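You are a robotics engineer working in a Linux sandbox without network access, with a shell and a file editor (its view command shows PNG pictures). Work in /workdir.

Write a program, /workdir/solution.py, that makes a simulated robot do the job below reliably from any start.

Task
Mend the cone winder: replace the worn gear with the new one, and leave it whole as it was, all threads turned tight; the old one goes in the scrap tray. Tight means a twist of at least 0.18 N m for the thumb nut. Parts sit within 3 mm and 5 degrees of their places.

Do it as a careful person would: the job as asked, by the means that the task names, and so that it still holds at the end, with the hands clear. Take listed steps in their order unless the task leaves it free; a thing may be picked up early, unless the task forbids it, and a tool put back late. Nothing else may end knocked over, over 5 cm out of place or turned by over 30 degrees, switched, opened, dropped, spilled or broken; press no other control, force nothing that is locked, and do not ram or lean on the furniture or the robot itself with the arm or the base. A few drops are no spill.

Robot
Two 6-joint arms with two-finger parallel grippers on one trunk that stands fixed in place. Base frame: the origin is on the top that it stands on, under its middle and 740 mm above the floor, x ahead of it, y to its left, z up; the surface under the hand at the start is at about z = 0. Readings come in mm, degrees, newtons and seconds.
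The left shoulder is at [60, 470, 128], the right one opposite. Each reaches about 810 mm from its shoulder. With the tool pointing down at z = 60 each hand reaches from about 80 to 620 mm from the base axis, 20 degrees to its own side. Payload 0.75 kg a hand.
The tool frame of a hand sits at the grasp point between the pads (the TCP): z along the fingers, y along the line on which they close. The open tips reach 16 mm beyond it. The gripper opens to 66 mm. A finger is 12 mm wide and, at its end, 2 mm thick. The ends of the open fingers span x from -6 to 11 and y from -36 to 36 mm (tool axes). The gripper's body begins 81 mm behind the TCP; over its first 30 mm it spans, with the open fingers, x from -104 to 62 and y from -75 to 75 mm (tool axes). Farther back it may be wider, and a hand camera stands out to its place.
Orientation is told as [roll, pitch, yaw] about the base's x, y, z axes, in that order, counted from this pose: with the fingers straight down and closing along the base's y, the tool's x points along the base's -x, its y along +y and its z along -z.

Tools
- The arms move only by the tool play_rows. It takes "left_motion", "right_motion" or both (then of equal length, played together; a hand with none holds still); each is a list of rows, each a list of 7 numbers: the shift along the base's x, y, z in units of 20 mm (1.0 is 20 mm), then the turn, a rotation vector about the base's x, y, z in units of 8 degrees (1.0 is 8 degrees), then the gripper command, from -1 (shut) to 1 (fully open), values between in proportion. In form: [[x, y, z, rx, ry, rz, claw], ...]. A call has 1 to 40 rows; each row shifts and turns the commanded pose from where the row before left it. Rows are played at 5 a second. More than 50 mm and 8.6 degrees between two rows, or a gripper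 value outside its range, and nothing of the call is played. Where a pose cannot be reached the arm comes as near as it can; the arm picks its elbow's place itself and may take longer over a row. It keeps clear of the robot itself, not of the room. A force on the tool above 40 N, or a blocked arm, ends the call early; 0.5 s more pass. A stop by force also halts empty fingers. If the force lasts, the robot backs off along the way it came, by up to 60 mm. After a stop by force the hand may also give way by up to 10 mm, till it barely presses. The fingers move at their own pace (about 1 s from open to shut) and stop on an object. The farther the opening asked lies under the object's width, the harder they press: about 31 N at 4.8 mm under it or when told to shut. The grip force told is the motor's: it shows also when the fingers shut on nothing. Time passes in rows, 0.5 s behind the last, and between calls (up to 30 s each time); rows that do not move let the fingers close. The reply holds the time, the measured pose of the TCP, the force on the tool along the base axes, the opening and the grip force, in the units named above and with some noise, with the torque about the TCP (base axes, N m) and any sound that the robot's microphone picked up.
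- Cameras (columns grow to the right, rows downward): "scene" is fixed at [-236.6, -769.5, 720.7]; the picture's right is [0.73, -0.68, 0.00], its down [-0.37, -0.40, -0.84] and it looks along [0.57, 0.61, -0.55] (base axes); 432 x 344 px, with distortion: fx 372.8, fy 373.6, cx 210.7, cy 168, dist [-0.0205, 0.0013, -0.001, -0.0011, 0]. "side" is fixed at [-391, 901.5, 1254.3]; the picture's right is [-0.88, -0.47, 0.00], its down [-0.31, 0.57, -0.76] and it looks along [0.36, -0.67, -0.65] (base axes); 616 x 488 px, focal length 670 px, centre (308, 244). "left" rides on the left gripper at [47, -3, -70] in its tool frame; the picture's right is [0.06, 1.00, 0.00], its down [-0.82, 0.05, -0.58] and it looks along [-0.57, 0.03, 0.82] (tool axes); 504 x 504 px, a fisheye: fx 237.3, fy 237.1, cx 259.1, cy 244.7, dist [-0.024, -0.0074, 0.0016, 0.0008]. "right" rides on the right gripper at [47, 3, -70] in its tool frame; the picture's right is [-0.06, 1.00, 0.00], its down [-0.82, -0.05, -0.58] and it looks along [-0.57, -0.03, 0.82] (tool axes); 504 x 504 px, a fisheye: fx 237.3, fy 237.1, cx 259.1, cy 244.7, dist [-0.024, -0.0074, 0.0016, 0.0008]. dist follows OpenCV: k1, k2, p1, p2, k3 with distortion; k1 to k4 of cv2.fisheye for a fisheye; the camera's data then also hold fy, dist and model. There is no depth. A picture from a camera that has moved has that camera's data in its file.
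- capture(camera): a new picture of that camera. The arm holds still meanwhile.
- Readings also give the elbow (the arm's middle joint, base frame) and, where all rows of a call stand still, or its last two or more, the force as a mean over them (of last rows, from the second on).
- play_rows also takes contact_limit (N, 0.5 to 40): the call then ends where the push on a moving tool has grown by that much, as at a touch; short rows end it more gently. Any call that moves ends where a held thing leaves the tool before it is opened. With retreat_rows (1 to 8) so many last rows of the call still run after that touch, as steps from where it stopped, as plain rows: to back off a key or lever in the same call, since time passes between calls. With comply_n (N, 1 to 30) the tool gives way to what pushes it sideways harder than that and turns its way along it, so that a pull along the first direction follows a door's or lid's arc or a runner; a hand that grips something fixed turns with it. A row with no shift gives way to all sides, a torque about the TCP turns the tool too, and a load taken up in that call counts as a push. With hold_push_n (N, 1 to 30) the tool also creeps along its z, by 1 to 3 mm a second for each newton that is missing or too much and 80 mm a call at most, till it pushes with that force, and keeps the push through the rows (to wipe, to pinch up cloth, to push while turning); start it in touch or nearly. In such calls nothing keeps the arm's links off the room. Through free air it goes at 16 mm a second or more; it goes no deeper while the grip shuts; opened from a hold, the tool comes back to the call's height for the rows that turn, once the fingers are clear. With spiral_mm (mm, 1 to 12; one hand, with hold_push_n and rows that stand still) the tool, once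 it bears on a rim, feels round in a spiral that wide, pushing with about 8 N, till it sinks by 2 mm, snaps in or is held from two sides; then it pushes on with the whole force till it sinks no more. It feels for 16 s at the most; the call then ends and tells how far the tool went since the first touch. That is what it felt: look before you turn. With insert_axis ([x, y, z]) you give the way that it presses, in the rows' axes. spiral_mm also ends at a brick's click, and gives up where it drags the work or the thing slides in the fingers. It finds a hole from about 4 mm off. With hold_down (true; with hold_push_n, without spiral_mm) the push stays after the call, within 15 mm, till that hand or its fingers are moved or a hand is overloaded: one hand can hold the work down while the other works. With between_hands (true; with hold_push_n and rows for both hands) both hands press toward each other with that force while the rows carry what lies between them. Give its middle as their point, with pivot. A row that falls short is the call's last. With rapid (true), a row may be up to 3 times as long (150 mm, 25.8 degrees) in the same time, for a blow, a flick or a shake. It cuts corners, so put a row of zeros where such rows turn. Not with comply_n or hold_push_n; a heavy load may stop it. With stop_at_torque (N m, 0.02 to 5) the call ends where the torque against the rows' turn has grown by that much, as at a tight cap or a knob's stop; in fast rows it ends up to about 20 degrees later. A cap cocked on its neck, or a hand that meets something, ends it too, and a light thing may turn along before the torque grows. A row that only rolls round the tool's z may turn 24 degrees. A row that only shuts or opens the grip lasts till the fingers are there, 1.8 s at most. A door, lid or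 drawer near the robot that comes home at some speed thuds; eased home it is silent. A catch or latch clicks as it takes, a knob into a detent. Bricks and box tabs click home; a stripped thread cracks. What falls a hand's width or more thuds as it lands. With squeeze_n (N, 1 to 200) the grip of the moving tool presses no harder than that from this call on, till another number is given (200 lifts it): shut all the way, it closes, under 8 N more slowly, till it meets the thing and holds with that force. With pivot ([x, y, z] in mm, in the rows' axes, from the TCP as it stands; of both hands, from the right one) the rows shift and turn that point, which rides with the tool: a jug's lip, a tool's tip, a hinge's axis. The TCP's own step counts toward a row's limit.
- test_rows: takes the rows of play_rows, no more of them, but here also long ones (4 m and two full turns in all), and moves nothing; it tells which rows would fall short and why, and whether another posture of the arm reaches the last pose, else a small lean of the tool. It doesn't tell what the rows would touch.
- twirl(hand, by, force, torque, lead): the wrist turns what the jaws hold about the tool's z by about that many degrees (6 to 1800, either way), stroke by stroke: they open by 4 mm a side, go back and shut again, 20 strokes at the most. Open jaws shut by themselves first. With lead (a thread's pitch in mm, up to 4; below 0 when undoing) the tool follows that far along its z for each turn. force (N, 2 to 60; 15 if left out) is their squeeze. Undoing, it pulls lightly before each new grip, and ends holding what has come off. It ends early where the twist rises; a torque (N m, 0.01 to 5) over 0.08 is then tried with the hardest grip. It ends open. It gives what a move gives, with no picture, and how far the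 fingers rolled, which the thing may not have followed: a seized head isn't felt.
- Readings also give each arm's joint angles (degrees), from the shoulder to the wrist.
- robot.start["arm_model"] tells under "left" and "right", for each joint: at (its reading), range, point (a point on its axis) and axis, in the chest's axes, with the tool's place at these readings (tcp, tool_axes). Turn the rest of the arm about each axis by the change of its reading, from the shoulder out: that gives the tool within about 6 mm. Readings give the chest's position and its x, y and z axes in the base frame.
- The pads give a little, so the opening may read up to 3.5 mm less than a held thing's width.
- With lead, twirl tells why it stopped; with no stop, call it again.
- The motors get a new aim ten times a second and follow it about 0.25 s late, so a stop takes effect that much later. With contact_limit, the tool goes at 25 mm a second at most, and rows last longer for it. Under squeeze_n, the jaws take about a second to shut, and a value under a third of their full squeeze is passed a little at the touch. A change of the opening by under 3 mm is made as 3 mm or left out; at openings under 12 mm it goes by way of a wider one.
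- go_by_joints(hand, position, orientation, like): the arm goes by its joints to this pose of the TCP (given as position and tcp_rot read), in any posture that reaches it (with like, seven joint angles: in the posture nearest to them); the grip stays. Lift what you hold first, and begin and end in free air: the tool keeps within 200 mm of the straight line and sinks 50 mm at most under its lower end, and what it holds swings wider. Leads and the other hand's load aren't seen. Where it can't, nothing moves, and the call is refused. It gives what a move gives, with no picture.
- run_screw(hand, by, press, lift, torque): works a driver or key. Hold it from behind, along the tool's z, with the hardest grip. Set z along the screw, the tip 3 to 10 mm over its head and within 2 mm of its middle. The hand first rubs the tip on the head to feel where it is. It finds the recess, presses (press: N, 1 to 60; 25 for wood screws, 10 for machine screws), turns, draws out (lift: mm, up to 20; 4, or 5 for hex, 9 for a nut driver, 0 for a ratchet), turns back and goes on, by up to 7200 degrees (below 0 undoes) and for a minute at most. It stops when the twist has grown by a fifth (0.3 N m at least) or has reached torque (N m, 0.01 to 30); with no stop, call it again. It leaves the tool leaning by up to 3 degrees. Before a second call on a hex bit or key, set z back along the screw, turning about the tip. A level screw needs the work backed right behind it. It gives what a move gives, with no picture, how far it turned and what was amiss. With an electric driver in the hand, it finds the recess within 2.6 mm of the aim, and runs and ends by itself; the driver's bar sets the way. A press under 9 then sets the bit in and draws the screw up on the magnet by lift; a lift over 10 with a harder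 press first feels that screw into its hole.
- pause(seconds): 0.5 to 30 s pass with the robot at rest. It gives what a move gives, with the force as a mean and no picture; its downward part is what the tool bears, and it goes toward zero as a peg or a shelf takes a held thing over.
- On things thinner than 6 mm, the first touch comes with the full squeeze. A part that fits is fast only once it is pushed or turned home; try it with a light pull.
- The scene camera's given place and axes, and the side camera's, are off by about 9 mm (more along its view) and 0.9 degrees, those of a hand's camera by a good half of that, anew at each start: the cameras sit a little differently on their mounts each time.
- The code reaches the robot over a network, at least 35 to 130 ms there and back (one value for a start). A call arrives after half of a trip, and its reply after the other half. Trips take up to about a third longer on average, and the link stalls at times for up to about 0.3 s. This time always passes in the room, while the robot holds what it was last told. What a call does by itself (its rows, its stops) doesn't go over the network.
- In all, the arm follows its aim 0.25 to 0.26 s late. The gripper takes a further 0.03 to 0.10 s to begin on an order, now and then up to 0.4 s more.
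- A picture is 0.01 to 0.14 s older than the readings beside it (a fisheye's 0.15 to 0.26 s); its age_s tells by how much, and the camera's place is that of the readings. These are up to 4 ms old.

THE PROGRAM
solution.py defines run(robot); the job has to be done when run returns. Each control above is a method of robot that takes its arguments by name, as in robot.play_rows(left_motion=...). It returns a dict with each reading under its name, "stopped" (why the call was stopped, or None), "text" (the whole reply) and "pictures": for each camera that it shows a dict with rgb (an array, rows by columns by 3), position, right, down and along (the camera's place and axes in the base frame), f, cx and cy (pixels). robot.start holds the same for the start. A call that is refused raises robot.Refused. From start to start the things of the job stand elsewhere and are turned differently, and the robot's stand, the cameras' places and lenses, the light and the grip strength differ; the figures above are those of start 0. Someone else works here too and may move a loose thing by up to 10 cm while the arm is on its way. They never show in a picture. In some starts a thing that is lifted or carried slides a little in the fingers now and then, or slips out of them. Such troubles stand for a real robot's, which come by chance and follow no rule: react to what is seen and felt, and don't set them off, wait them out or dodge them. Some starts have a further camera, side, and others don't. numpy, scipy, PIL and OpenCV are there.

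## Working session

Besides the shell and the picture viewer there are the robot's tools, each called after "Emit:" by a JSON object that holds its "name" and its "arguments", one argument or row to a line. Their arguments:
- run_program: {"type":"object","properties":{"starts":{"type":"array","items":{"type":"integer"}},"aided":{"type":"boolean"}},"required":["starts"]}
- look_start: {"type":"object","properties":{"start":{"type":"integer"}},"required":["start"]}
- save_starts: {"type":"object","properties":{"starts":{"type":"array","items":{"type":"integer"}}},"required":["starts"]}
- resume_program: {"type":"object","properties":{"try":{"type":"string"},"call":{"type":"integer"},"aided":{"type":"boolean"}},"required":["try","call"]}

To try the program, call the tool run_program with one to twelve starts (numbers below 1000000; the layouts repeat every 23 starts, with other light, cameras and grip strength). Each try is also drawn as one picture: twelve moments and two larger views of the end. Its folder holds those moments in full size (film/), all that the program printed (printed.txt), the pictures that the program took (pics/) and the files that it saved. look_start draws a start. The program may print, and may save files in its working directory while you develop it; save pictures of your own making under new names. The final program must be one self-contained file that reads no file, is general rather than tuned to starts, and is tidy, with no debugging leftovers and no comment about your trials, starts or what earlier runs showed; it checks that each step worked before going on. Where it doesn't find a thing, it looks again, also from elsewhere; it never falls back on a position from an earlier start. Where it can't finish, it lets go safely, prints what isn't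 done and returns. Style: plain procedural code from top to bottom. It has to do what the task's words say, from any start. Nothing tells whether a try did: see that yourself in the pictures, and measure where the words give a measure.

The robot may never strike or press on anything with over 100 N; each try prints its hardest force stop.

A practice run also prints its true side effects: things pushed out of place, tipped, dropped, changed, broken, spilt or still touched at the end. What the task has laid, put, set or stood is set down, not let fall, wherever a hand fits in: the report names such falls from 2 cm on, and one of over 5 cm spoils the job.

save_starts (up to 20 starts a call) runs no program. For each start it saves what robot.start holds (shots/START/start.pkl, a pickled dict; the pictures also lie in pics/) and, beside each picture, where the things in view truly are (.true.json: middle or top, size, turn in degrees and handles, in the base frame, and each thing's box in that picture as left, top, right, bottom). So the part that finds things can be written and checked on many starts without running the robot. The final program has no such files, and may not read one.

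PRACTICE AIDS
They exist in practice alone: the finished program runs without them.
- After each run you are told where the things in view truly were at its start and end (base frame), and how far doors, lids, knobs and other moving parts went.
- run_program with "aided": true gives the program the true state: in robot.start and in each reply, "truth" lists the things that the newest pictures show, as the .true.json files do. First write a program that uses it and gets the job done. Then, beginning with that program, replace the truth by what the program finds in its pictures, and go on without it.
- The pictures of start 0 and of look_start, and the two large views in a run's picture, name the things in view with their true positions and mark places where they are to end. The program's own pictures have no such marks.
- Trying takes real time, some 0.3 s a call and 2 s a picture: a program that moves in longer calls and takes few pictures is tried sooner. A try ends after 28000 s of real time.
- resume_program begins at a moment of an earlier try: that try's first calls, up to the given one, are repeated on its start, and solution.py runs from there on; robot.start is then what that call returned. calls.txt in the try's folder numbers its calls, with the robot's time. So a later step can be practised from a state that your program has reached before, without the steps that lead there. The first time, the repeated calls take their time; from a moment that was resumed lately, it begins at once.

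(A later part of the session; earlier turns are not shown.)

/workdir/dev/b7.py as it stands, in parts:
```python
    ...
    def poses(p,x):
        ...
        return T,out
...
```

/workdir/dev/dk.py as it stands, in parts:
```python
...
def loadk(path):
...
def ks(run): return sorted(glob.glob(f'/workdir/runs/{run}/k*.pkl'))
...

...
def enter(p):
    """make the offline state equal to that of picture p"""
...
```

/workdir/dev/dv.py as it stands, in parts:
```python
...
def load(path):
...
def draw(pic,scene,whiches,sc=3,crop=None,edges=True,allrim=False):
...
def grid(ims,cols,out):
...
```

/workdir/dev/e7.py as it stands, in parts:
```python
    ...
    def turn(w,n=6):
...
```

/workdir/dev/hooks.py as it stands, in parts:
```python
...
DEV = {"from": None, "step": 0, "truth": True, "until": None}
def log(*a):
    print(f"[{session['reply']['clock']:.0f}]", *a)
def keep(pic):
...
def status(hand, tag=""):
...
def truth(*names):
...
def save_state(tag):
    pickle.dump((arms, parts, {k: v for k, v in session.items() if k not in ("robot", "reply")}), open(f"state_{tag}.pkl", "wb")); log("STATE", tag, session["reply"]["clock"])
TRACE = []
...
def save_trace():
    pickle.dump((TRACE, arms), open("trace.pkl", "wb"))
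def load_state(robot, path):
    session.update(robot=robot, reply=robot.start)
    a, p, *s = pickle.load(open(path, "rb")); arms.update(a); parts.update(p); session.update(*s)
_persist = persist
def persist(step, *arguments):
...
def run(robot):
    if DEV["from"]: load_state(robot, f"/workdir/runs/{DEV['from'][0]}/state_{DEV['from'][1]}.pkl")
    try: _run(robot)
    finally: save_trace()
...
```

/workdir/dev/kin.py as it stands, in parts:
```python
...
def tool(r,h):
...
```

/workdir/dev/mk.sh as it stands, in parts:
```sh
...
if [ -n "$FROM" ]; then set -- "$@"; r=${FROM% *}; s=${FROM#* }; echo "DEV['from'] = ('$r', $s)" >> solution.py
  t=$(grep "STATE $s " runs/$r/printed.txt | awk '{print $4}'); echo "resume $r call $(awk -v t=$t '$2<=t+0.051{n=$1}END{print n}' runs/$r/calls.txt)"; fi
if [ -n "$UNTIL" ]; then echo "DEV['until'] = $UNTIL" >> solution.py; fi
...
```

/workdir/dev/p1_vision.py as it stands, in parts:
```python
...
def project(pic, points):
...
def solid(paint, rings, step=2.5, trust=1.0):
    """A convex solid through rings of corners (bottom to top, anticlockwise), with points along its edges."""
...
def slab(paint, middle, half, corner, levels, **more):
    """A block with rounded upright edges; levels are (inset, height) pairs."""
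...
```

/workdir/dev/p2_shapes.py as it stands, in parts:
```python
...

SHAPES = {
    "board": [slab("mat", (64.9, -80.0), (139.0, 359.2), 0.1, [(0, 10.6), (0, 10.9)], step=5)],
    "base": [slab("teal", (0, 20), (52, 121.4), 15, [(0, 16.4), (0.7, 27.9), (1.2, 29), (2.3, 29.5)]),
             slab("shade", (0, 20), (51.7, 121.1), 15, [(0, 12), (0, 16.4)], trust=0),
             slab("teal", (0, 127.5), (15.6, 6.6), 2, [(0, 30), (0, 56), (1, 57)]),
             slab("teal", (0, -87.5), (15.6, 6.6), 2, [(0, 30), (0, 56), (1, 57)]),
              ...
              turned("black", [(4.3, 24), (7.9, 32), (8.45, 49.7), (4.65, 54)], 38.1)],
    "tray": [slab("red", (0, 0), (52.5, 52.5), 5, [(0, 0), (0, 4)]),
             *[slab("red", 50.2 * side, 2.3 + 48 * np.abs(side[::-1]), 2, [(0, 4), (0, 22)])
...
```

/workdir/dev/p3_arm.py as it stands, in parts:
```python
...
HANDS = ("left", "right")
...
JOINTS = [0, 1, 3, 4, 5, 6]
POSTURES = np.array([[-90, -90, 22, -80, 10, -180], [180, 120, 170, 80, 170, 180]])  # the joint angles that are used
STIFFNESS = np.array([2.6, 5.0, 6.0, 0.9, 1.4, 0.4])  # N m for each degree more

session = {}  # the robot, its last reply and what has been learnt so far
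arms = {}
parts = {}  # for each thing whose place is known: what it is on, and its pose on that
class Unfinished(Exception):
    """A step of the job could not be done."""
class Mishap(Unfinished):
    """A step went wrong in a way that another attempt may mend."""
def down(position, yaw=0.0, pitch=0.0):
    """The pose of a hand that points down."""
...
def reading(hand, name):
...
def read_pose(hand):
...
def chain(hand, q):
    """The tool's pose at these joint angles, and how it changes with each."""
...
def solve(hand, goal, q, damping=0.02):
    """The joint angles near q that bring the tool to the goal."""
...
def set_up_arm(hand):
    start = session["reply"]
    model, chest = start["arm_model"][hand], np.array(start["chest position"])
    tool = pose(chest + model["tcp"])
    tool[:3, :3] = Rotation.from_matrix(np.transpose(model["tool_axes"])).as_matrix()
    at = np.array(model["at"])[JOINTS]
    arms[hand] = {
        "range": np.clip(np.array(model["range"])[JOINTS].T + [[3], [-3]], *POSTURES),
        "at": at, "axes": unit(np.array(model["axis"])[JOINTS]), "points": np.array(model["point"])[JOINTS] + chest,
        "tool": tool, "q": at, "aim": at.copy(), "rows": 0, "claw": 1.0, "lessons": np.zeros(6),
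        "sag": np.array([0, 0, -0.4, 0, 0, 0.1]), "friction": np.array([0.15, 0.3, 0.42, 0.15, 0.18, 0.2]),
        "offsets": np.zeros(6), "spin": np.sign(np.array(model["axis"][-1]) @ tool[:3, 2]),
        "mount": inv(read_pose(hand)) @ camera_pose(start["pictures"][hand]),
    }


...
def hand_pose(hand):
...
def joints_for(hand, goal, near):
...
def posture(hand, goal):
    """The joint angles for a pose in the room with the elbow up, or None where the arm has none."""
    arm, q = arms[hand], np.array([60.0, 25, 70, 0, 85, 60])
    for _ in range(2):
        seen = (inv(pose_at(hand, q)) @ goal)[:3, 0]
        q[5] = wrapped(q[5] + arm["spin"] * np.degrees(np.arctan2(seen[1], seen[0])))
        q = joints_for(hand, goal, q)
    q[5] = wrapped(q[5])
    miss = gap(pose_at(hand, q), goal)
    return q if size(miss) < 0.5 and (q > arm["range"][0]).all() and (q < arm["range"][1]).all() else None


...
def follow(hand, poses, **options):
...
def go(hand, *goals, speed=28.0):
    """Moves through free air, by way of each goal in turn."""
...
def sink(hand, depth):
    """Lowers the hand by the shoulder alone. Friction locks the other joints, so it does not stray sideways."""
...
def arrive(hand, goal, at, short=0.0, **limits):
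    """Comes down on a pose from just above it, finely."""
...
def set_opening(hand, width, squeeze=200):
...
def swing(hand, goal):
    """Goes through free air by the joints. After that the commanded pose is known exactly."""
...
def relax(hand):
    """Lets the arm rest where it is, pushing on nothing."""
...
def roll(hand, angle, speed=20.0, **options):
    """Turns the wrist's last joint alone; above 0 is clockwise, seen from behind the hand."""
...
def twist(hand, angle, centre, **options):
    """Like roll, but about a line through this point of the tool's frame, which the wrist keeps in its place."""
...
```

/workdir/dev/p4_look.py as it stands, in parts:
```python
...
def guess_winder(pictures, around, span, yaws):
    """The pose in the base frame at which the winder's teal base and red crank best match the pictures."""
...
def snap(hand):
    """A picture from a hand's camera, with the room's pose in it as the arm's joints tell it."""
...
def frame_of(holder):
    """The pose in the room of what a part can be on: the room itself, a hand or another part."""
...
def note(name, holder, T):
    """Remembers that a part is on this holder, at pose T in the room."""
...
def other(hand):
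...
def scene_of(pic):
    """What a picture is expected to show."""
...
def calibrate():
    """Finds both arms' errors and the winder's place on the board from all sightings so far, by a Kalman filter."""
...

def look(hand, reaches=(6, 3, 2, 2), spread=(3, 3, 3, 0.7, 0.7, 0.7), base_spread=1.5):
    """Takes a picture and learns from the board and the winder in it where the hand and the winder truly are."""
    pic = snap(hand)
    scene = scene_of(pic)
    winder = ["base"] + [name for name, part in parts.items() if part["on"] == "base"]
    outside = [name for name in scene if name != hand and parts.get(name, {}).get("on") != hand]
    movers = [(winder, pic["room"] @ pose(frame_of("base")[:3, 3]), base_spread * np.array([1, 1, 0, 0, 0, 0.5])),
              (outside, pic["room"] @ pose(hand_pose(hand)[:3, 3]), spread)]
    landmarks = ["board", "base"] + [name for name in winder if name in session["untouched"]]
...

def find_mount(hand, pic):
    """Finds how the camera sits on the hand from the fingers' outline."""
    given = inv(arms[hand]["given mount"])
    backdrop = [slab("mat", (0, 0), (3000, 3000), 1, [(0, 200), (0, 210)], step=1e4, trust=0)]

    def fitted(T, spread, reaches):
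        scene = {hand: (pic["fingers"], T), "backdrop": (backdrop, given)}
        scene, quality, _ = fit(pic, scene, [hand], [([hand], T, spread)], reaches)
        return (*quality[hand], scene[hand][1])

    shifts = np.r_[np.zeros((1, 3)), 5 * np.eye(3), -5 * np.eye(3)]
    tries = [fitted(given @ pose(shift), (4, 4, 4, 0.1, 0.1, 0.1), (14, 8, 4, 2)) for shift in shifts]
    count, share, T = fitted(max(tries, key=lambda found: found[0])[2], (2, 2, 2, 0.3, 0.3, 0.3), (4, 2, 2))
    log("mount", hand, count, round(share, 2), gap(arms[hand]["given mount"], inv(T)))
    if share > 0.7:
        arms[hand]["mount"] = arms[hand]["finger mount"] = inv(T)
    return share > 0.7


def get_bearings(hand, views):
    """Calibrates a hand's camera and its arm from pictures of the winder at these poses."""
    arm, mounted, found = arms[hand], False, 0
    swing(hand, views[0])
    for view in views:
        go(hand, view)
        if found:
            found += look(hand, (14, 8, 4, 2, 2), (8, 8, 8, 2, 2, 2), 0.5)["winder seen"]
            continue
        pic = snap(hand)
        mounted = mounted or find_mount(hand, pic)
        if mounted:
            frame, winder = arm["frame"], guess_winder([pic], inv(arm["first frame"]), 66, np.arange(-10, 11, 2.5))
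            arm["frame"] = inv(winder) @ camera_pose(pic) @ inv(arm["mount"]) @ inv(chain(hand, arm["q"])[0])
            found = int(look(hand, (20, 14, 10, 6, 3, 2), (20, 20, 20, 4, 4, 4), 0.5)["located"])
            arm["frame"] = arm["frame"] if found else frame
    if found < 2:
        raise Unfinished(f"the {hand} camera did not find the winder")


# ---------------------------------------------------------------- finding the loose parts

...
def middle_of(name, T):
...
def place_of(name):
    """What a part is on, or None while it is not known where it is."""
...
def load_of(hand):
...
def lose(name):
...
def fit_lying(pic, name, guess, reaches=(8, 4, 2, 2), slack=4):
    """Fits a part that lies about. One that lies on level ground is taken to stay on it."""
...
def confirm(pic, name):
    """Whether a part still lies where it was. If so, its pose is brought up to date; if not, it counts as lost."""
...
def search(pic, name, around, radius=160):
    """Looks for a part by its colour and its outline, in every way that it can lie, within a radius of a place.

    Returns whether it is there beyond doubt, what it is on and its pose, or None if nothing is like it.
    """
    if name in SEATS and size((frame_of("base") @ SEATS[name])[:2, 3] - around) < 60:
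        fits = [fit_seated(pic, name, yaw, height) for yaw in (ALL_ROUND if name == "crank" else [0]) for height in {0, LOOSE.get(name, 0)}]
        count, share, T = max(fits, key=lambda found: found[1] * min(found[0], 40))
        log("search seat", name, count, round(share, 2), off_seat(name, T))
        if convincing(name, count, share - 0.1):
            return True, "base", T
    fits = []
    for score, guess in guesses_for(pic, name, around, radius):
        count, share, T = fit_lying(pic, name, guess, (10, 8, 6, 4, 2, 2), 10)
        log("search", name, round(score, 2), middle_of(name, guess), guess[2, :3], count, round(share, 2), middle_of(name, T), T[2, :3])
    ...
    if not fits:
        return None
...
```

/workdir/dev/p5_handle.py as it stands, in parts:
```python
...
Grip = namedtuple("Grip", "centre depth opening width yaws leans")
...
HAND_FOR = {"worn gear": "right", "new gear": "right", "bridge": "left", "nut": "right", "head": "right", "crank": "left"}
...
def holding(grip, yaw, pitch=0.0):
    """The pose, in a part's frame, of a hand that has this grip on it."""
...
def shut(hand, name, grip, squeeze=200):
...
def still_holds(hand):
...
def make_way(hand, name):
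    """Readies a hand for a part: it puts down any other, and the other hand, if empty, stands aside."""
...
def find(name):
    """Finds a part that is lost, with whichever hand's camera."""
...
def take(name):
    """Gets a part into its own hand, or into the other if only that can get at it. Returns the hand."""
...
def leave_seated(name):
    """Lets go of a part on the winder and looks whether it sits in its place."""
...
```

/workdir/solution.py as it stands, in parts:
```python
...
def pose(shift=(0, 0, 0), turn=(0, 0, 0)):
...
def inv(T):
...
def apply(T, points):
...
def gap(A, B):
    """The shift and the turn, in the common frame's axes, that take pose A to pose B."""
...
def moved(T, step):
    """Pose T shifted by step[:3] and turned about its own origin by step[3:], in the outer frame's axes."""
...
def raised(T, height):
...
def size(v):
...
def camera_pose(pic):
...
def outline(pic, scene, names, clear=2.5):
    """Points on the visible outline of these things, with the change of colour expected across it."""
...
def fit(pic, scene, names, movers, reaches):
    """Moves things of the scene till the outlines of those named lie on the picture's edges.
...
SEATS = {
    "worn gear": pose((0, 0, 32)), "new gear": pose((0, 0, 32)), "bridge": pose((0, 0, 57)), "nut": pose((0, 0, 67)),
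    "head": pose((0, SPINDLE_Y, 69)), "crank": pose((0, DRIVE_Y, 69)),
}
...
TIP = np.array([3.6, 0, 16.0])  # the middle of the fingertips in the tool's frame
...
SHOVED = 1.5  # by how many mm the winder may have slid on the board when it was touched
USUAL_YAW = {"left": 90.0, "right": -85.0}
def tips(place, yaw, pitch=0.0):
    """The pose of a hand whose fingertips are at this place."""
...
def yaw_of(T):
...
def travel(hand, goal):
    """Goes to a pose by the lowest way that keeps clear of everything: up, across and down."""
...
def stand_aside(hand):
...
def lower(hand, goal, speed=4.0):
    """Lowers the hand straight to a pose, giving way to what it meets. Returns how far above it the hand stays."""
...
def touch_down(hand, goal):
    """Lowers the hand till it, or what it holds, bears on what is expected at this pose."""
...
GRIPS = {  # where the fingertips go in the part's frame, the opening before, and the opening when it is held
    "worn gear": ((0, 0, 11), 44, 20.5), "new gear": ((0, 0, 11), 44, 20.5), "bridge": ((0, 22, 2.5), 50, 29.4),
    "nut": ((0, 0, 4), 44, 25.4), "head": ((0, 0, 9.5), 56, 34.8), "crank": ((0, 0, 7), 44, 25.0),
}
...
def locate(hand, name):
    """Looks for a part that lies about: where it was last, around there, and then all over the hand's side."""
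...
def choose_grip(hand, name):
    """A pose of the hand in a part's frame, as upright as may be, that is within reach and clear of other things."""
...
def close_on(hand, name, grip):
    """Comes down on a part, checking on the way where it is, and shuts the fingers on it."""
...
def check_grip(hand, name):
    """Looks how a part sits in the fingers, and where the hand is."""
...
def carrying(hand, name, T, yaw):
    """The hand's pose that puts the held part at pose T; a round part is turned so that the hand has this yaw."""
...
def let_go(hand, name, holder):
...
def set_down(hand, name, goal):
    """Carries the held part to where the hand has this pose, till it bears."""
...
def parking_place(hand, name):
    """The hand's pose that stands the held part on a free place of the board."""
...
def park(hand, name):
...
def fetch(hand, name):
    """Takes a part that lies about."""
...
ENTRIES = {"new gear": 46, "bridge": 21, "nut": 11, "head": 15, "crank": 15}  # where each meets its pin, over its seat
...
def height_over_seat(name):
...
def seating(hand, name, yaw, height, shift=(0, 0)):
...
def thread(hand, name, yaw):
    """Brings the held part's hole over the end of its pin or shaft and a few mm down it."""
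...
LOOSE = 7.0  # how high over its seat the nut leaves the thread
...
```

```bash
cd /workdir && cat > dev/p6_job.py <<'E'


# ---------------------------------------------------------------- the steps of the job


def begin():
    """Finds the winder and calibrates both arms on it."""
    seated = ["worn gear", "bridge", "nut", "head", "crank"]
    session.update({"untouched": set(seated[1:]), "errors": np.zeros(39), "sightings": [], "drift": 0.03, "last seen": {}})
    parts.update({name: {"on": "room", "pose": np.eye(4)} for name in ("board", "base")})
    parts.update({name: {"on": "base", "pose": SEATS[name]} for name in seated})
    winder = guess_winder(list(session["robot"].start["pictures"].values()), pose((260, 20, 0)), 180, np.arange(-30, 31, 5))
    for arm in arms.values():
        arm.update({"frame": inv(winder), "first frame": inv(winder), "offsets": np.zeros(6), "grip": GRIPS["nut"][0]})
    go("left", down((60, 230, 215)))
    get_bearings("right", [down((20, -70, 200)), down((20, -70, 190), -45), down((0, -90, 190), -85, 25),
                           down((0, -70, 185), 60), down((0, -80, 185), 170)])
    stand_aside("right")
    get_bearings("left", [down((20, 40, 215)), down((0, 60, 190), -100), down((20, 60, 190), 45), down((0, 40, 175), 85, 20)])


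def steady_winder(hand):
    """Presses the winder down by its nut, since it is light enough to come up with what is pulled off it."""
    local = tips((0, 4, 84.6), 85, 20) if hand == "left" else tips((0, -4, 85.5), -85, 35)
    set_opening(hand, 16)
    travel(hand, raised(frame_of("base") @ local, 18))
    look(hand)
    arrive(hand, raised(frame_of("base") @ local, 3), TIP, across=1.5, along=2)
    if not touch_down(hand, frame_of("base") @ local):
        raise Mishap(f"the {hand} hand did not meet the nut")
    follow(hand, [hand_pose(hand)] * 2, free=False, force=(0, 0, -12))
    status(hand, "steady")


def pull_off(name, pitch):
    """Pulls the head or the crank off its shaft and stands it on the board."""
    hand, helper, grip = HAND_FOR[name], other(HAND_FOR[name]), GRIPS[name][0]
    find(name)
    if place_of(name) == "base":
        if size(hand_pose(hand)[:2, 3]) < 170:
            stand_aside(hand)
        steady_winder(helper)
        close_on(hand, name, grip, holding(grip, USUAL_YAW[hand], pitch))
        start = hand_pose(hand)
        if not any(lower(hand, raised(start, 26), 5, force=force * Z) > -8 for force in (12, 18, 24, 30)):
            let_go(hand, name, "base")
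            raise Mishap(f"the {name} does not come off")
        status(hand, "pull")
        check_grip(hand, name)
        relax(helper)
        go(helper, hand_pose(helper) @ pose(-60 * Z), speed=14)
        stand_aside(helper)
    park(take(name), name)


STROKE = 330  # degrees by which the wrist turns the nut at a time
RISE = 1.25 * STROKE / 360  # mm by which the nut moves along its thread in a stroke


def nut_yaw(hand, wrist):
    """The yaw of a hand over the nut whose last joint is at this angle, counted clockwise."""
    goal = frame_of("base") @ SEATS["nut"] @ holding(GRIPS["nut"][0], 0)
    return arms[hand]["spin"] * joints_for(hand, goal, ELBOW_UP)[5] + yaw_of(goal) - wrist


def grip_seated_nut(hand, wrist, squeeze=200):
    """Shuts the fingers on the nut on its pin, with the wrist at this angle."""
    grip, yaw = GRIPS["nut"][0], nut_yaw(hand, wrist)

    def goal():
        return pose(frame_of("nut")[:3, 3]) @ holding(grip, yaw)

    set_opening(hand, grip.opening)
    near = size(apply(hand_pose(hand), TIP) - apply(goal(), TIP)) < 8
    if near:
        roll(hand, wrist - arms[hand]["spin"] * arms[hand]["q"][5])
    else:
        travel(hand, raised(goal(), 25))
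    look(hand)
    (trim if near else arrive)(hand, goal(), TIP, across=0.9, along=1.8, about=5)
    shut(hand, "nut", grip, squeeze)


def turn_nut(hand, sense):
    """Turns the nut by a stroke, clockwise if sense is 1. Returns the twist that it resists with at the end."""
    stopped = twist(hand, sense * STROKE, TIP)
    status(hand, "twisted"); truth("nut")
    if stopped:
        raise Mishap(f"the nut did not turn ({stopped})")
    resistance = twisting(hand)
    parts["nut"]["pose"] = raised(SEATS["nut"], np.clip(height_over_seat("nut") - sense * RISE, 0, LOOSE["nut"]))
    session["drift"] = SHOVED
    relax(hand)
    return resistance


def twisting(hand):
    """The twist in N m that the wrist puts clockwise on what the hand holds, with the joint's friction of about 0.1."""
    return -reading(hand, "moment") @ read_pose(hand)[:3, 2]


def follows_a_pull(hand, start):
    """Whether what the hand holds comes up from where the hand had this pose, when it is pulled lightly."""
    relax(hand)
    sink(hand, -10)
    status(hand, "pull")
    relax(hand)
    return hand_pose(hand)[2, 3] > start[2, 3] + 4


def take_nut_off(hand):
    """Undoes the nut stroke by stroke till it follows a light pull, and stands it on the board."""
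    find("nut")
    make_way(hand, "nut")
    for _ in range(12):
        if place_of("nut") != "base":
            return park(take("nut"), "nut")
        grip_seated_nut(hand, STROKE / 2)
        start, held = hand_pose(hand), inv(hand_pose(hand)) @ frame_of("nut")
        turn_nut(hand, -1)
        if height_over_seat("nut") > LOOSE["nut"] - 2 and follows_a_pull(hand, start):
            parts["nut"] = {"on": hand, "pose": moved(held, -held[1, 3] * Y)}
    raise Mishap("the nut does not come off")


def start_nut(hand):
    """Sets the nut on its pin and gives it the first turn."""
    fetch("nut")
    thread("nut", nut_yaw(hand, -STROKE / 2))
    relax(hand)
    sink(hand, 2)
    start = hand_pose(hand)
    stopped = twist(hand, STROKE, apply(parts["nut"]["pose"], GRIPS["nut"][0].centre), stop_at_torque=0.25)
    status(hand, "twisted"); truth("nut")
    if stopped or follows_a_pull(hand, start):
        raise Mishap("the nut did not take the thread")
    parts["nut"] = {"on": "base", "pose": raised(SEATS["nut"], LOOSE["nut"] - RISE)}


def tighten_nut(hand):
    """Turns the nut on in small steps with the hardest grip. Returns whether it came tight."""
    grip_seated_nut(hand, 0)
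    twists = []
    for _ in range(24):
        roll(hand, 2)
        twists.append(twisting(hand))
        if min(twists[-2:]) > 0.38 and len(twists) > 1:
            break
    log("tighten", np.array(twists))
    relax(hand)
    return np.median(twists[-3:]) > 0.31


def put_nut_on(hand):
    """Runs the nut down with a grip so light that it slips when the nut bears, then turns it tight."""
    find("nut")
    make_way(hand, "nut")
    if place_of("nut") != "base":
        start_nut(hand)
    for _ in range(12):
        grip_seated_nut(hand, -STROKE / 2, 20)
        if (turn_nut(hand, 1) > 0.18 or height_over_seat("nut") < 0.1) and tighten_nut(hand):
            return leave_seated("nut")
    raise Mishap("the nut does not come tight")


def press_on(name):
    """Presses the head or the crank onto its shaft, harder and harder till it snaps home."""
    hand, snaps = HAND_FOR[name], session["snaps"]
    find(name)
    make_way(hand, name)
    choice = place_of(name) == "base" and choose_grip(hand, name)
    if choice:
        close_on(hand, name, *choice)
    else:
        fetch(name)
        thread(name, USUAL_YAW[hand])
    for force in range(6, 55, 6):
        snapped = session["snaps"] > snaps
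        lower(hand, seating(name, USUAL_YAW[hand], 0), 3, force=-force * Z)
        status(hand, f"press {force} {height_over_seat(name):.1f}")
        if snapped or size(reading(hand, "force")) > 31:
            break
    if session["snaps"] == snaps and follows_a_pull(hand, hand_pose(hand)):
        raise Mishap(f"the {name} did not snap home")
    leave_seated(name)


def take_bridge_off(hand):
    """Lifts the bridge off and rests it on the board. The hand stays on it till it goes back."""
    fetch("bridge")
    set_down(hand, "bridge", parking_place(hand, "bridge", np.eye(4)))
    relax(hand)


def is_scrapped():
    middle = apply(inv(frame_of("tray")), middle_of("worn gear", frame_of("worn gear")))
    return np.abs(middle[:2]).max() < 25 and middle[2] < 28


def scrap_worn_gear(hand):
    find("worn gear")
    find("tray")
    if place_of("worn gear") == "room" and is_scrapped() and not choose_grip(hand, "worn gear"):
        return
    fetch("worn gear")
    if not locate(hand, "tray"):
        raise Mishap("the tray was not found")
    set_down(hand, "worn gear", carrying(hand, "worn gear", frame_of("tray") @ pose(4 * Z), USUAL_YAW[hand]), "tray")
    let_go(hand, "worn gear", "room")
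    if not (confirm(look(hand), "worn gear") and is_scrapped()):
        raise Mishap("the worn gear is not seen in the tray")


def fit_loose(name):
    """Puts the new gear or the bridge in its place."""
    hand = HAND_FOR[name]
    fetch(name)
    thread(name, USUAL_YAW[hand])
    for height in np.arange(ENTRIES[name] - 12, 3, -12):
        lower(hand, seating(name, USUAL_YAW[hand], height))
    touch_down(hand, seating(name, USUAL_YAW[hand], 0))
    status(hand, f"in {height_over_seat(name):.1f}")
    if height_over_seat(name) > 5:
        raise Mishap(f"the {name} does not go down")
    leave_seated(name)


def finish(hand):
    """Makes sure that the worn gear is still in the tray, and takes the hands away."""
    make_way(hand, "tray")
    if not (locate(hand, "tray") and locate(hand, "worn gear") and is_scrapped()):
        scrap_worn_gear(hand)
    stand_aside(hand)


# ---------------------------------------------------------------- the job


def recover():
    """After a mishap: notes what has left the fingers, and takes the empty hands out of the way."""
    for hand in HANDS:
        relax(hand)
        if load_of(hand) and not still_holds(hand):
            lose(load_of(hand))
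    for hand in sorted(HANDS, key=lambda hand: -hand_pose(hand)[2, 3]):
        if not load_of(hand):
            set_opening(hand, arms[hand]["grip"].opening)
            if hand_pose(hand)[2, 3] < 170:
                lower(hand, raised(hand_pose(hand), 30), 8)
            stand_aside(hand)


def persist(step, *arguments):
    """Does a step, going on from wherever a mishap leaves it."""
    for attempt in range(8):
        try:
            if attempt:
                recover()
            return step(*arguments)
        except (Mishap, session["robot"].Refused, np.linalg.LinAlgError) as trouble:
            print(f"Mishap: {trouble}")
    raise Unfinished("it went wrong too often")


def give_up():
    """Puts down what the hands hold and takes them away, as far as that can be done."""
    for hand in HANDS:
        for action in (recover, lambda: load_of(hand) and park(hand, load_of(hand)), lambda: stand_aside(hand)):
            try:
                action()
            except (Unfinished, session["robot"].Refused, np.linalg.LinAlgError) as trouble:
                print(f"While letting go: {trouble}")


STEPS = [
    ("find the winder", begin),
    ("find the new gear", find, "new gear"),
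    ("find the scrap tray", find, "tray"),
    ("take the head off", pull_off, "head", 30),
    ("take the crank off", pull_off, "crank", 10),
    ("take the nut off", take_nut_off, "right"),
    ("take the bridge off", take_bridge_off, "left"),
    ("put the worn gear in the tray", scrap_worn_gear, "right"),
    ("put the new gear in", fit_loose, "new gear"),
    ("put the bridge back", fit_loose, "bridge"),
    ("put the nut back and turn it tight", put_nut_on, "right"),
    ("put the head back", press_on, "head"),
    ("put the crank back", press_on, "crank"),
    ("check the tray and take the hands away", finish, "right"),
]


def run(robot):
    session.update(robot=robot, reply=robot.start, snaps=0)
    for hand in HANDS:
        set_up_arm(hand)
    for number, (_, step, *arguments) in enumerate(STEPS):
        try:
            persist(step, *arguments)
        except Unfinished as trouble:
            give_up()
            print(f"Stopped, as {trouble}. Not done: " + "; ".join(title for title, *_ in STEPS[number:]) + ".")
            return
    print("The cone winder is mended, and the worn gear is in the scrap tray.")
E
python3 - <<'E'
p='/workdir/dev/p3_arm.py'; s=open(p).read()
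s=s.replace('''STIFFNESS =''','''ELBOW_UP = np.array([60.0, 25, 70, 0, 85, 60])
STIFFNESS =''')
s=s.replace('''arms[hand], np.array([60.0, 25, 70, 0, 85, 60])''','''arms[hand], ELBOW_UP.copy()''')
s=s.replace('''    at = np.array(model["at"])[JOINTS]
''','''    at, mount = np.array(model["at"])[JOINTS], inv(read_pose(hand)) @ camera_pose(start["pictures"][hand])
''')
s=s.replace('''        "offsets": np.zeros(6), "spin": np.sign(np.array(model["axis"][-1]) @ tool[:3, 2]),
        "mount": inv(read_pose(hand)) @ camera_pose(start["pictures"][hand]),''','''        "spin": np.sign(np.array(model["axis"][-1]) @ tool[:3, 2]), "mount": mount, "given mount": mount, "finger mount": mount,''')
open(p,'w').write(s)

p='/workdir/dev/p4_look.py'; s=open(p).read()
a=s.index('def look('); b=s.index('def find_mount')
s=s[:a]+'''def learn_from(pic, reaches, spread, base_spread):
    """Learns from the board and the winder in a picture where the hand and the winder truly are.

    Returns whether the picture could be placed at all, and whether the winder is clearly seen in it.
    """
    hand, scene = pic["hand"], scene_of(pic)
    winder = ["base"] + [name for name in parts if place_of(name) == "base"]
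    outside = [name for name in scene if name != hand and place_of(name) != hand]
    movers = [(winder, pic["room"] @ pose(frame_of("base")[:3, 3]), base_spread * np.array([1, 1, 0, 0, 0, 0.5])),
              (outside, pic["room"] @ pose(hand_pose(hand)[:3, 3]), spread)]
    landmarks = ["board", "base"] + [name for name in winder if name in session["untouched"]]
    scene, quality, doubt = fit(pic, scene, landmarks, movers, reaches)
    count = sum(count for count, _ in quality.values())
    placed = count >= 80 and count >= 0.55 * sum(count / share for count, share in quality.values() if count)
    seen = placed and quality["base"][0] >= 40 and quality["base"][1] >= 0.55
    camera = inv(scene["board"][1])
    base = gap(np.eye(4), camera @ scene["base"][1])[[0, 1, 5]]
    log("look", hand, " ".join(f"{n[:2]}{c}/{s:.2f}" for n, (c, s) in quality.items()), gap(hand_pose(hand), camera @ pic["tool"]), hand_pose(hand)[:3, 3].round(), base, session["errors"][:3])
    if placed and (seen or base_spread < 5):
        signs, floor = np.r_[np.ones(3), -np.ones(6)], np.array([0.3, 0.3, 0.1, 0.25, 0.25, 0.25, 0.06, 0.06, 0.04])
        noise = doubt * np.outer(signs, signs) + np.diag(floor ** 2)
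        shift = base - session["errors"][:3]
        pushed = seen and shift @ np.linalg.solve(noise[:3, :3], shift) > 16
        sighted = camera @ inv(arms[hand]["finger mount"])
        session["sightings"].append((hand, arms[hand]["q"], sighted, base, noise, 30 + size(shift) if pushed else session["drift"]))
        session["drift"] = 0.03
        calibrate()
        pic["tool"] = inv(arms[hand]["mount"])
        pic["room"] = pic["tool"] @ inv(hand_pose(hand))
    return placed, seen


def look(hand):
    """Takes a picture and learns from it. If the winder is not where it should be in it, it is looked for nearby."""
    pic, before = snap(hand), frame_of("base")
    expected = len(outline(pic, scene_of(pic), ["base"])["points"])
    seen = learn_from(pic, (6, 3, 2, 2), (3, 3, 3, 0.7, 0.7, 0.7), 1.5)[1]
    if expected > 80 and not seen:
        known, camera = frame_of("base"), dict(zip(("right", "down", "along", "position"), inv(pic["room"])[:3].T))
        for guess in (known, guess_winder([{**pic, **camera}], known, 108, np.arange(-40, 41, 4))):
            parts["base"]["pose"] = guess
            if learn_from(pic, (20, 14, 10, 6, 3, 2), (1, 1, 1, 0.2, 0.2, 0.2), 10)[1]:
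                break
            parts["base"]["pose"] = known
    keep(pic)
    if size(gap(before, frame_of("base"))) > 10:
        raise Mishap("the winder has moved")
    return pic


'''+s[b:]
a=s.index('def get_bearings'); b=s.index('# ---------------------------------------------------------------- finding the loose')
s=s[:a]+'''def get_bearings(hand, views):
    """Calibrates a hand's camera and its arm from pictures of the winder at these poses."""
    arm, mounted, found = arms[hand], False, 0
    swing(hand, views[0])
    for view in views:
        go(hand, view)
        pic = snap(hand)
        if found:
            found += learn_from(pic, (14, 8, 4, 2, 2), (8, 8, 8, 2, 2, 2), 0.5)[1]
            continue
        mounted = mounted or find_mount(hand, pic)
        if mounted:
            frame, winder = arm["frame"], guess_winder([pic], inv(arm["first frame"]), 66, np.arange(-10, 11, 2.5))
            arm["frame"] = inv(winder) @ camera_pose(pic) @ inv(arm["mount"]) @ inv(chain(hand, arm["q"])[0])
            found = int(learn_from(snap(hand), (20, 14, 10, 6, 3, 2), (20, 20, 20, 4, 4, 4), 0.5)[0])
            arm["frame"] = arm["frame"] if found else frame
    if found < 2:
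        raise Mishap(f"the {hand} camera did not find the winder")


'''+s[b:]
open(p,'w').write(s)

p='/workdir/dev/hooks.py'; s=open(p).read()
s=s.replace('''def log(*a):
    print(f"[{session['reply']['clock']:.0f}]", *a)''','''import builtins
def log(*a):
    with open("log.txt", "a") as f: builtins.print(f"[{session['reply']['clock']:.0f}]", *a, file=f)
def print(*a):
    log(*a); builtins.print(f"[{session['reply']['clock']:.0f}]", str(a[0])[:150])''')
s=s.replace('''    a, p, *s = pickle.load(open(path, "rb")); arms.update(a); parts.update(p); session.update(*s)''','''    a, p, *s = pickle.load(open(path, "rb")); arms.update(a); parts.update(p); session.update(*s)
    for h in HANDS: arms[h]["grip"] = Grip(*arms[h]["grip"])''')
s=s.replace('''    pickle.dump((arms, parts, {k''','''    pickle.dump(({h: {**a, "grip": tuple(a["grip"])} for h, a in arms.items()}, parts, {k''')
s=s.replace('''    pickle.dump((TRACE, arms), open''','''    pickle.dump((TRACE, {h: {**a, "grip": None} for h, a in arms.items()}), open''')
s=s.replace('''    if DEV["from"]: load_state(robot, f"/workdir/runs/{DEV['from'][0]}/state_{DEV['from'][1]}.pkl")
    try''','''    global set_up_arm
    if DEV["from"]:
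        set_up_arm = lambda h: h == "right" and load_state(robot, f"/workdir/runs/{DEV['from'][0]}/state_{DEV['from'][1]}.pkl")
    try''')
open(p,'w').write(s)
E
sed -i 's#runs/$r/printed.txt#runs/$r/log.txt#' dev/mk.sh; dev/mk.sh; grep -n "corners_of\|holder_of\|ground_at\|TABLE" solution.py; cat dev/hooks.py | sed -n 1,14p
```

```text
import pickle
np.set_printoptions(precision=2, suppress=True, linewidth=200)
KEPT = []
DEV = {"from": None, "step": 0, "truth": True, "until": None}
import builtins
def log(*a):
    with open("log.txt", "a") as f: builtins.print(f"[{session['reply']['clock']:.0f}]", *a, file=f)
def print(*a):
    log(*a); builtins.print(f"[{session['reply']['clock']:.0f}]", str(a[0])[:150])
def keep(pic):
    n = len(KEPT); KEPT.append(n)
    d = {k: v for k, v in pic.items() if k not in ("image", "fingers", "rgb")}
```

```bash
cd /workdir && cat > /tmp/s1.py <<'E'
import sys; sys.path.insert(0,'/workdir/dev')
from dk import *
import dk
def test(k,name,around=None,quiet=False):
    p=loadk(k); enter(p); session['last seen']={}
    old=frame_of(name) if name in parts else None
    if name in parts: del parts[name]
    cam=inv(p['room'])[:3,3]
    t=time.time(); dk.log=(lambda *a:None) if quiet else print
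    r=search(p,name,np.array(around if around is not None else (middle_of(name,old)[:2] if old is not None else cam[:2])))
    print('==>',k[-24:],name,'cam',cam.round(),None if r is None else (r[0],r[1],middle_of(name,r[2]).round(1),r[2][2,:3].round(2)),'was',None if old is None else middle_of(name,old).round(1),round(time.time()-t,1),'s')
    return p,r
E
cat > /tmp/s2.py <<'E'
exec(open('/tmp/s1.py').read())
K=ks('037_start1')
for k in K[8:14]: test(k,'new gear',quiet=k!=K[8])
K=ks('037_start4')
for k in K:
    p=loadk(k)
    if 385<p['clock']<470 and p['hand']=='right' and p['clock']<400: test(k,'bridge')
E
python3 /tmp/s2.py 2>&1 | cut -c1-200
```

```text
search seat new gear 58 0.45 [ 0.09 -0.    0.35  0.06  0.    0.  ]
==> 037_start1/k0059.0_8.pkl new gear cam [ -3.  15. 258.] None was None 0.3 s
==> 037_start1/k0063.8_9.pkl new gear cam [ -14. -202.  199.] (True, 'room', array([ -94.9, -250.4,   18.3]), array([0.23, 0.01, 0.97])) was None 0.6 s
==> 37_start1/k0066.8_10.pkl new gear cam [  26. -323.  197.] (False, 'room', array([  78.4, -463.5,   12.1]), array([-0., -0., -1.])) was None 0.6 s
==> 37_start1/k0070.6_11.pkl new gear cam [ 116. -122.  197.] (False, 'room', array([ 55.9, -94.7,  40.3]), array([ 0.09,  0.45, -0.89])) was None 0.3 s
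==> 37_start1/k0074.3_12.pkl new gear cam [-83. -82. 199.] (False, 'room', array([-106.3,  -30.6,   14.6]), array([-0.01,  0.31, -0.95])) was None 0.8 s
==> 37_start1/k0077.7_13.pkl new gear cam [ 50. -70. 193.] (False, 'room', array([-12.9, -89.5,  88.3]), array([-0.46,  0.43, -0.78])) was None 0.5 s
==> 37_start4/k0389.6_35.pkl bridge cam [ -3.  40. 182.] None was [128.8 119.7  18.7] 1.6 s
==> 37_start4/k0391.6_36.pkl bridge cam [ -3.  39. 146.] None was [128.8 119.8  18.7] 1.9 s
```

```bash
cd /workdir && python3 - <<'E'
p='/workdir/dev/p4_look.py'; s=open(p).read()
s=s.replace('''    if name in SEATS and size(''','''    if name in SEATS and name in session["last seen"] and size(''')
open(p,'w').write(s)
E
cat > /tmp/s3.py <<'E'
exec(open('/tmp/s1.py').read())
ims=[]
for run,lo,hi in (('037_start4',66,71),('037_start4',410,425),('037_start3',66,75),('037_start3',430,445)):
  for k in ks(run):
    p=loadk(k)
    if not lo<p['clock']<hi: continue
    enter(p)
    if 'tray' not in parts:
        session['last seen']={}; r=search(p,'tray',inv(p['room'])[:2,3])
        if not r: continue
        note('tray','room',r[2])
    c,s,T=fit_lying(p,'tray',frame_of('tray')); print(k,c,s,T[:3,3])
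    sc=scene_of(p); sc['tray']=(SHAPES['tray'],p['room']@T)
    u=project(p,apply(p['room']@T,[0,0,10]))
    if c>40: ims.append(draw(p,sc,['tray'],3,[max(0,u[0]-100),max(0,u[1]-100),u[0]+100,u[1]+100]))
grid(ims[:6],3,'/workdir/v/a.png')
E
python3 /tmp/s3.py 2>&1 | grep -v ^search | cut -c1-200
```

```text
/workdir/runs/037_start4/k0067.4_10.pkl 150 0.6976744186046512 [  14.7  -352.89    8.05]
/workdir/runs/037_start4/k0070.3_11.pkl 143 0.8411764705882353 [  14.85 -349.29    9.38]
/workdir/runs/037_start4/k0412.0_38.pkl 84 0.865979381443299 [  14.78 -349.87   10.06]
/workdir/runs/037_start4/k0424.5_39.pkl 99 0.8114754098360656 [  17.13 -350.69   10.79]
/workdir/runs/037_start3/k0068.8_10.pkl 145 0.7795698924731183 [  14.52 -352.71    7.73]
/workdir/runs/037_start3/k0071.9_11.pkl 142 0.6826923076923077 [  15.01 -349.68    9.02]
/workdir/runs/037_start3/k0436.1_38.pkl 90 0.8823529411764706 [  15.15 -349.83   10.19]
```

View /workdir/v/a.png

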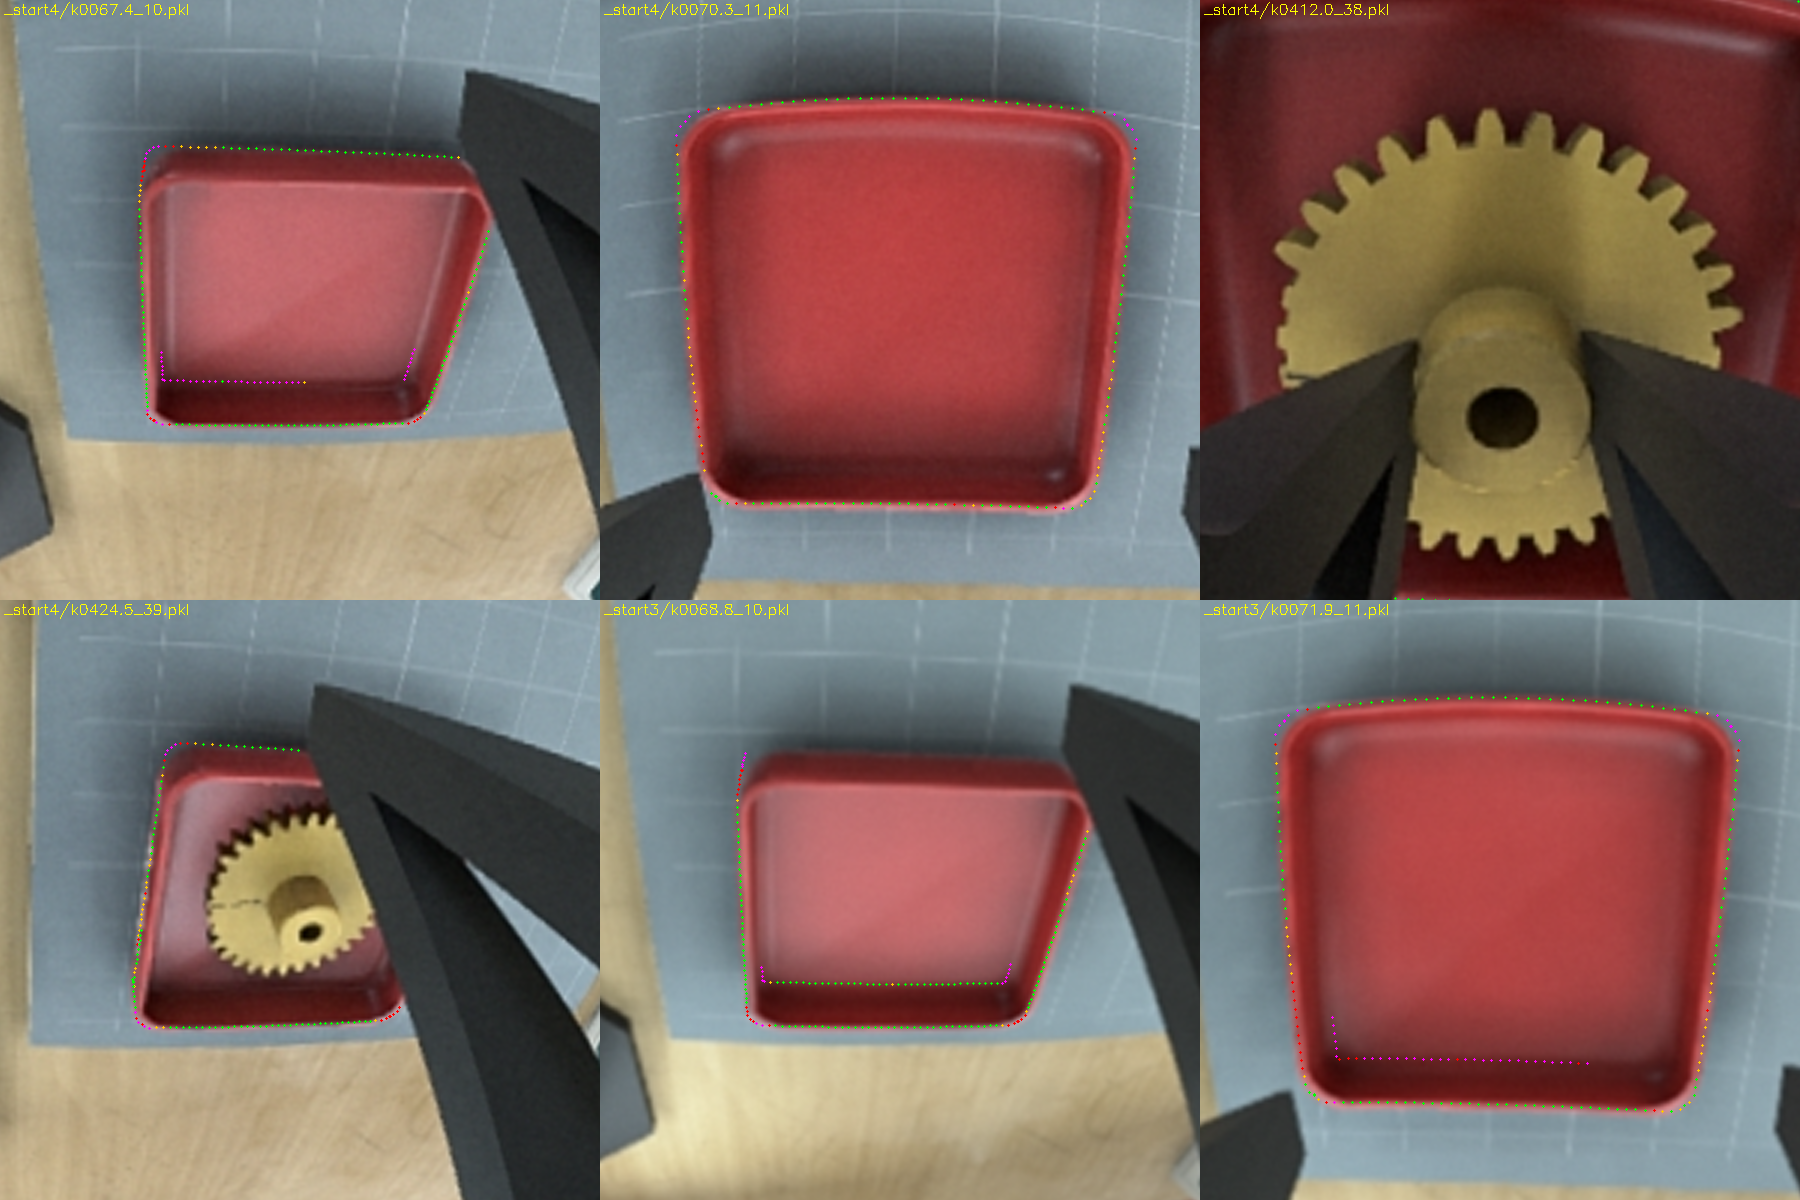

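```bash
cd /workdir && python3 - <<'E'
p='/workdir/dev/p2_shapes.py'; s=open(p).read()
a=s.index('    "tray": [slab'); b=s.index('}\nROUND')
s=s[:a]+'    "tray": tray_shape(52.0, 11),\n'+s[b:]
s=s.replace('''SHAPES = {''','''def tray_shape(half, corner):
    floor = slab("red", (0, 0), (half, half), corner, [(1.5, 0), (0, 4)])
    outer = floor["corners"][24:][[0, 2, 3, 5] + 6 * np.arange(4)[:, None]].reshape(-1, 3)
    inner = outer * (1 - 4 / half, 1 - 4 / half, 1)
    rings = np.stack([outer, np.roll(outer, -1, 0), np.roll(inner, -1, 0), inner], 1)
    return [floor] + [solid("red", [ring, ring + 18 * Z]) for ring in rings]


SHAPES = {''',1)
open(p,'w').write(s)
E
cat > /tmp/s3.py <<'E'
exec(open('/tmp/s1.py').read())
P=[]
for run,lo,hi in (('037_start4',66,71),('037_start4',410,425),('037_start3',66,75),('037_start3',430,445)):
  for k in ks(run):
    p=loadk(k)
    if lo<p['clock']<hi: P.append(p)
for half in (51.5,52,52.5,53):
  for corner in (9,11,13):
    SHAPES['tray']=tray_shape(half,corner); out=[]
    for p in P:
        enter(p); note('tray','room',pose((15,-350,11)))
        c,s,T=fit_lying(p,'tray',frame_of('tray')); out.append((s,T[2,3]))
    out=np.array(out); print(half,corner,out[:,0].round(2),out[:,1].mean().round(2))
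E
python3 /tmp/s3.py 2>&1 | grep -v ^search | cut -c1-200
```

```text
51.5 9 [0.89 0.72 0.82 0.82 0.83 0.74 0.79] 11.02
51.5 11 [0.94 0.75 0.84 0.89 0.9  0.72 0.8 ] 11.02
51.5 13 [0.99 0.7  0.75 0.88 0.9  0.73 0.75] 11.01
52 9 [0.74 0.81 0.91 0.75 0.67 0.81 0.94] 10.97
52 11 [0.79 0.84 1.   0.86 0.73 0.84 1.  ] 10.98
52 13 [0.84 0.85 0.94 0.85 0.76 0.74 0.93] 10.98
52.5 9 [0.56 0.74 0.58 0.59 0.49 0.68 0.81] 10.86
52.5 11 [0.62 0.81 0.72 0.65 0.55 0.78 0.89] 10.84
52.5 13 [0.64 0.78 0.7  0.72 0.6  0.78 0.86] 10.87
53 9 [0.51 0.46 0.56 0.68 0.48 0.46 0.59] 10.98
53 11 [0.55 0.5  0.64 0.59 0.54 0.49 0.63] 10.98
53 13 [0.56 0.56 0.63 0.61 0.55 0.52 0.62] 10.95
```

```bash
cd /workdir && sed -i 's/tray_shape(52.0, 11)/tray_shape(51.8, 11.5)/' dev/p2_shapes.py && dev/mk.sh && cat > dev/lg.sh <<'E'
#!/bin/bash
# lg.sh run [from-pattern] : the log without looks
sed -n "/${2:-.}/,\$p" /workdir/runs/$1/log.txt | grep -v "\] look\|\] travel\|\] search\|STATE" | cut -c1-${W:-170}
E
chmod +x dev/lg.sh
```

```text
(no output)
```

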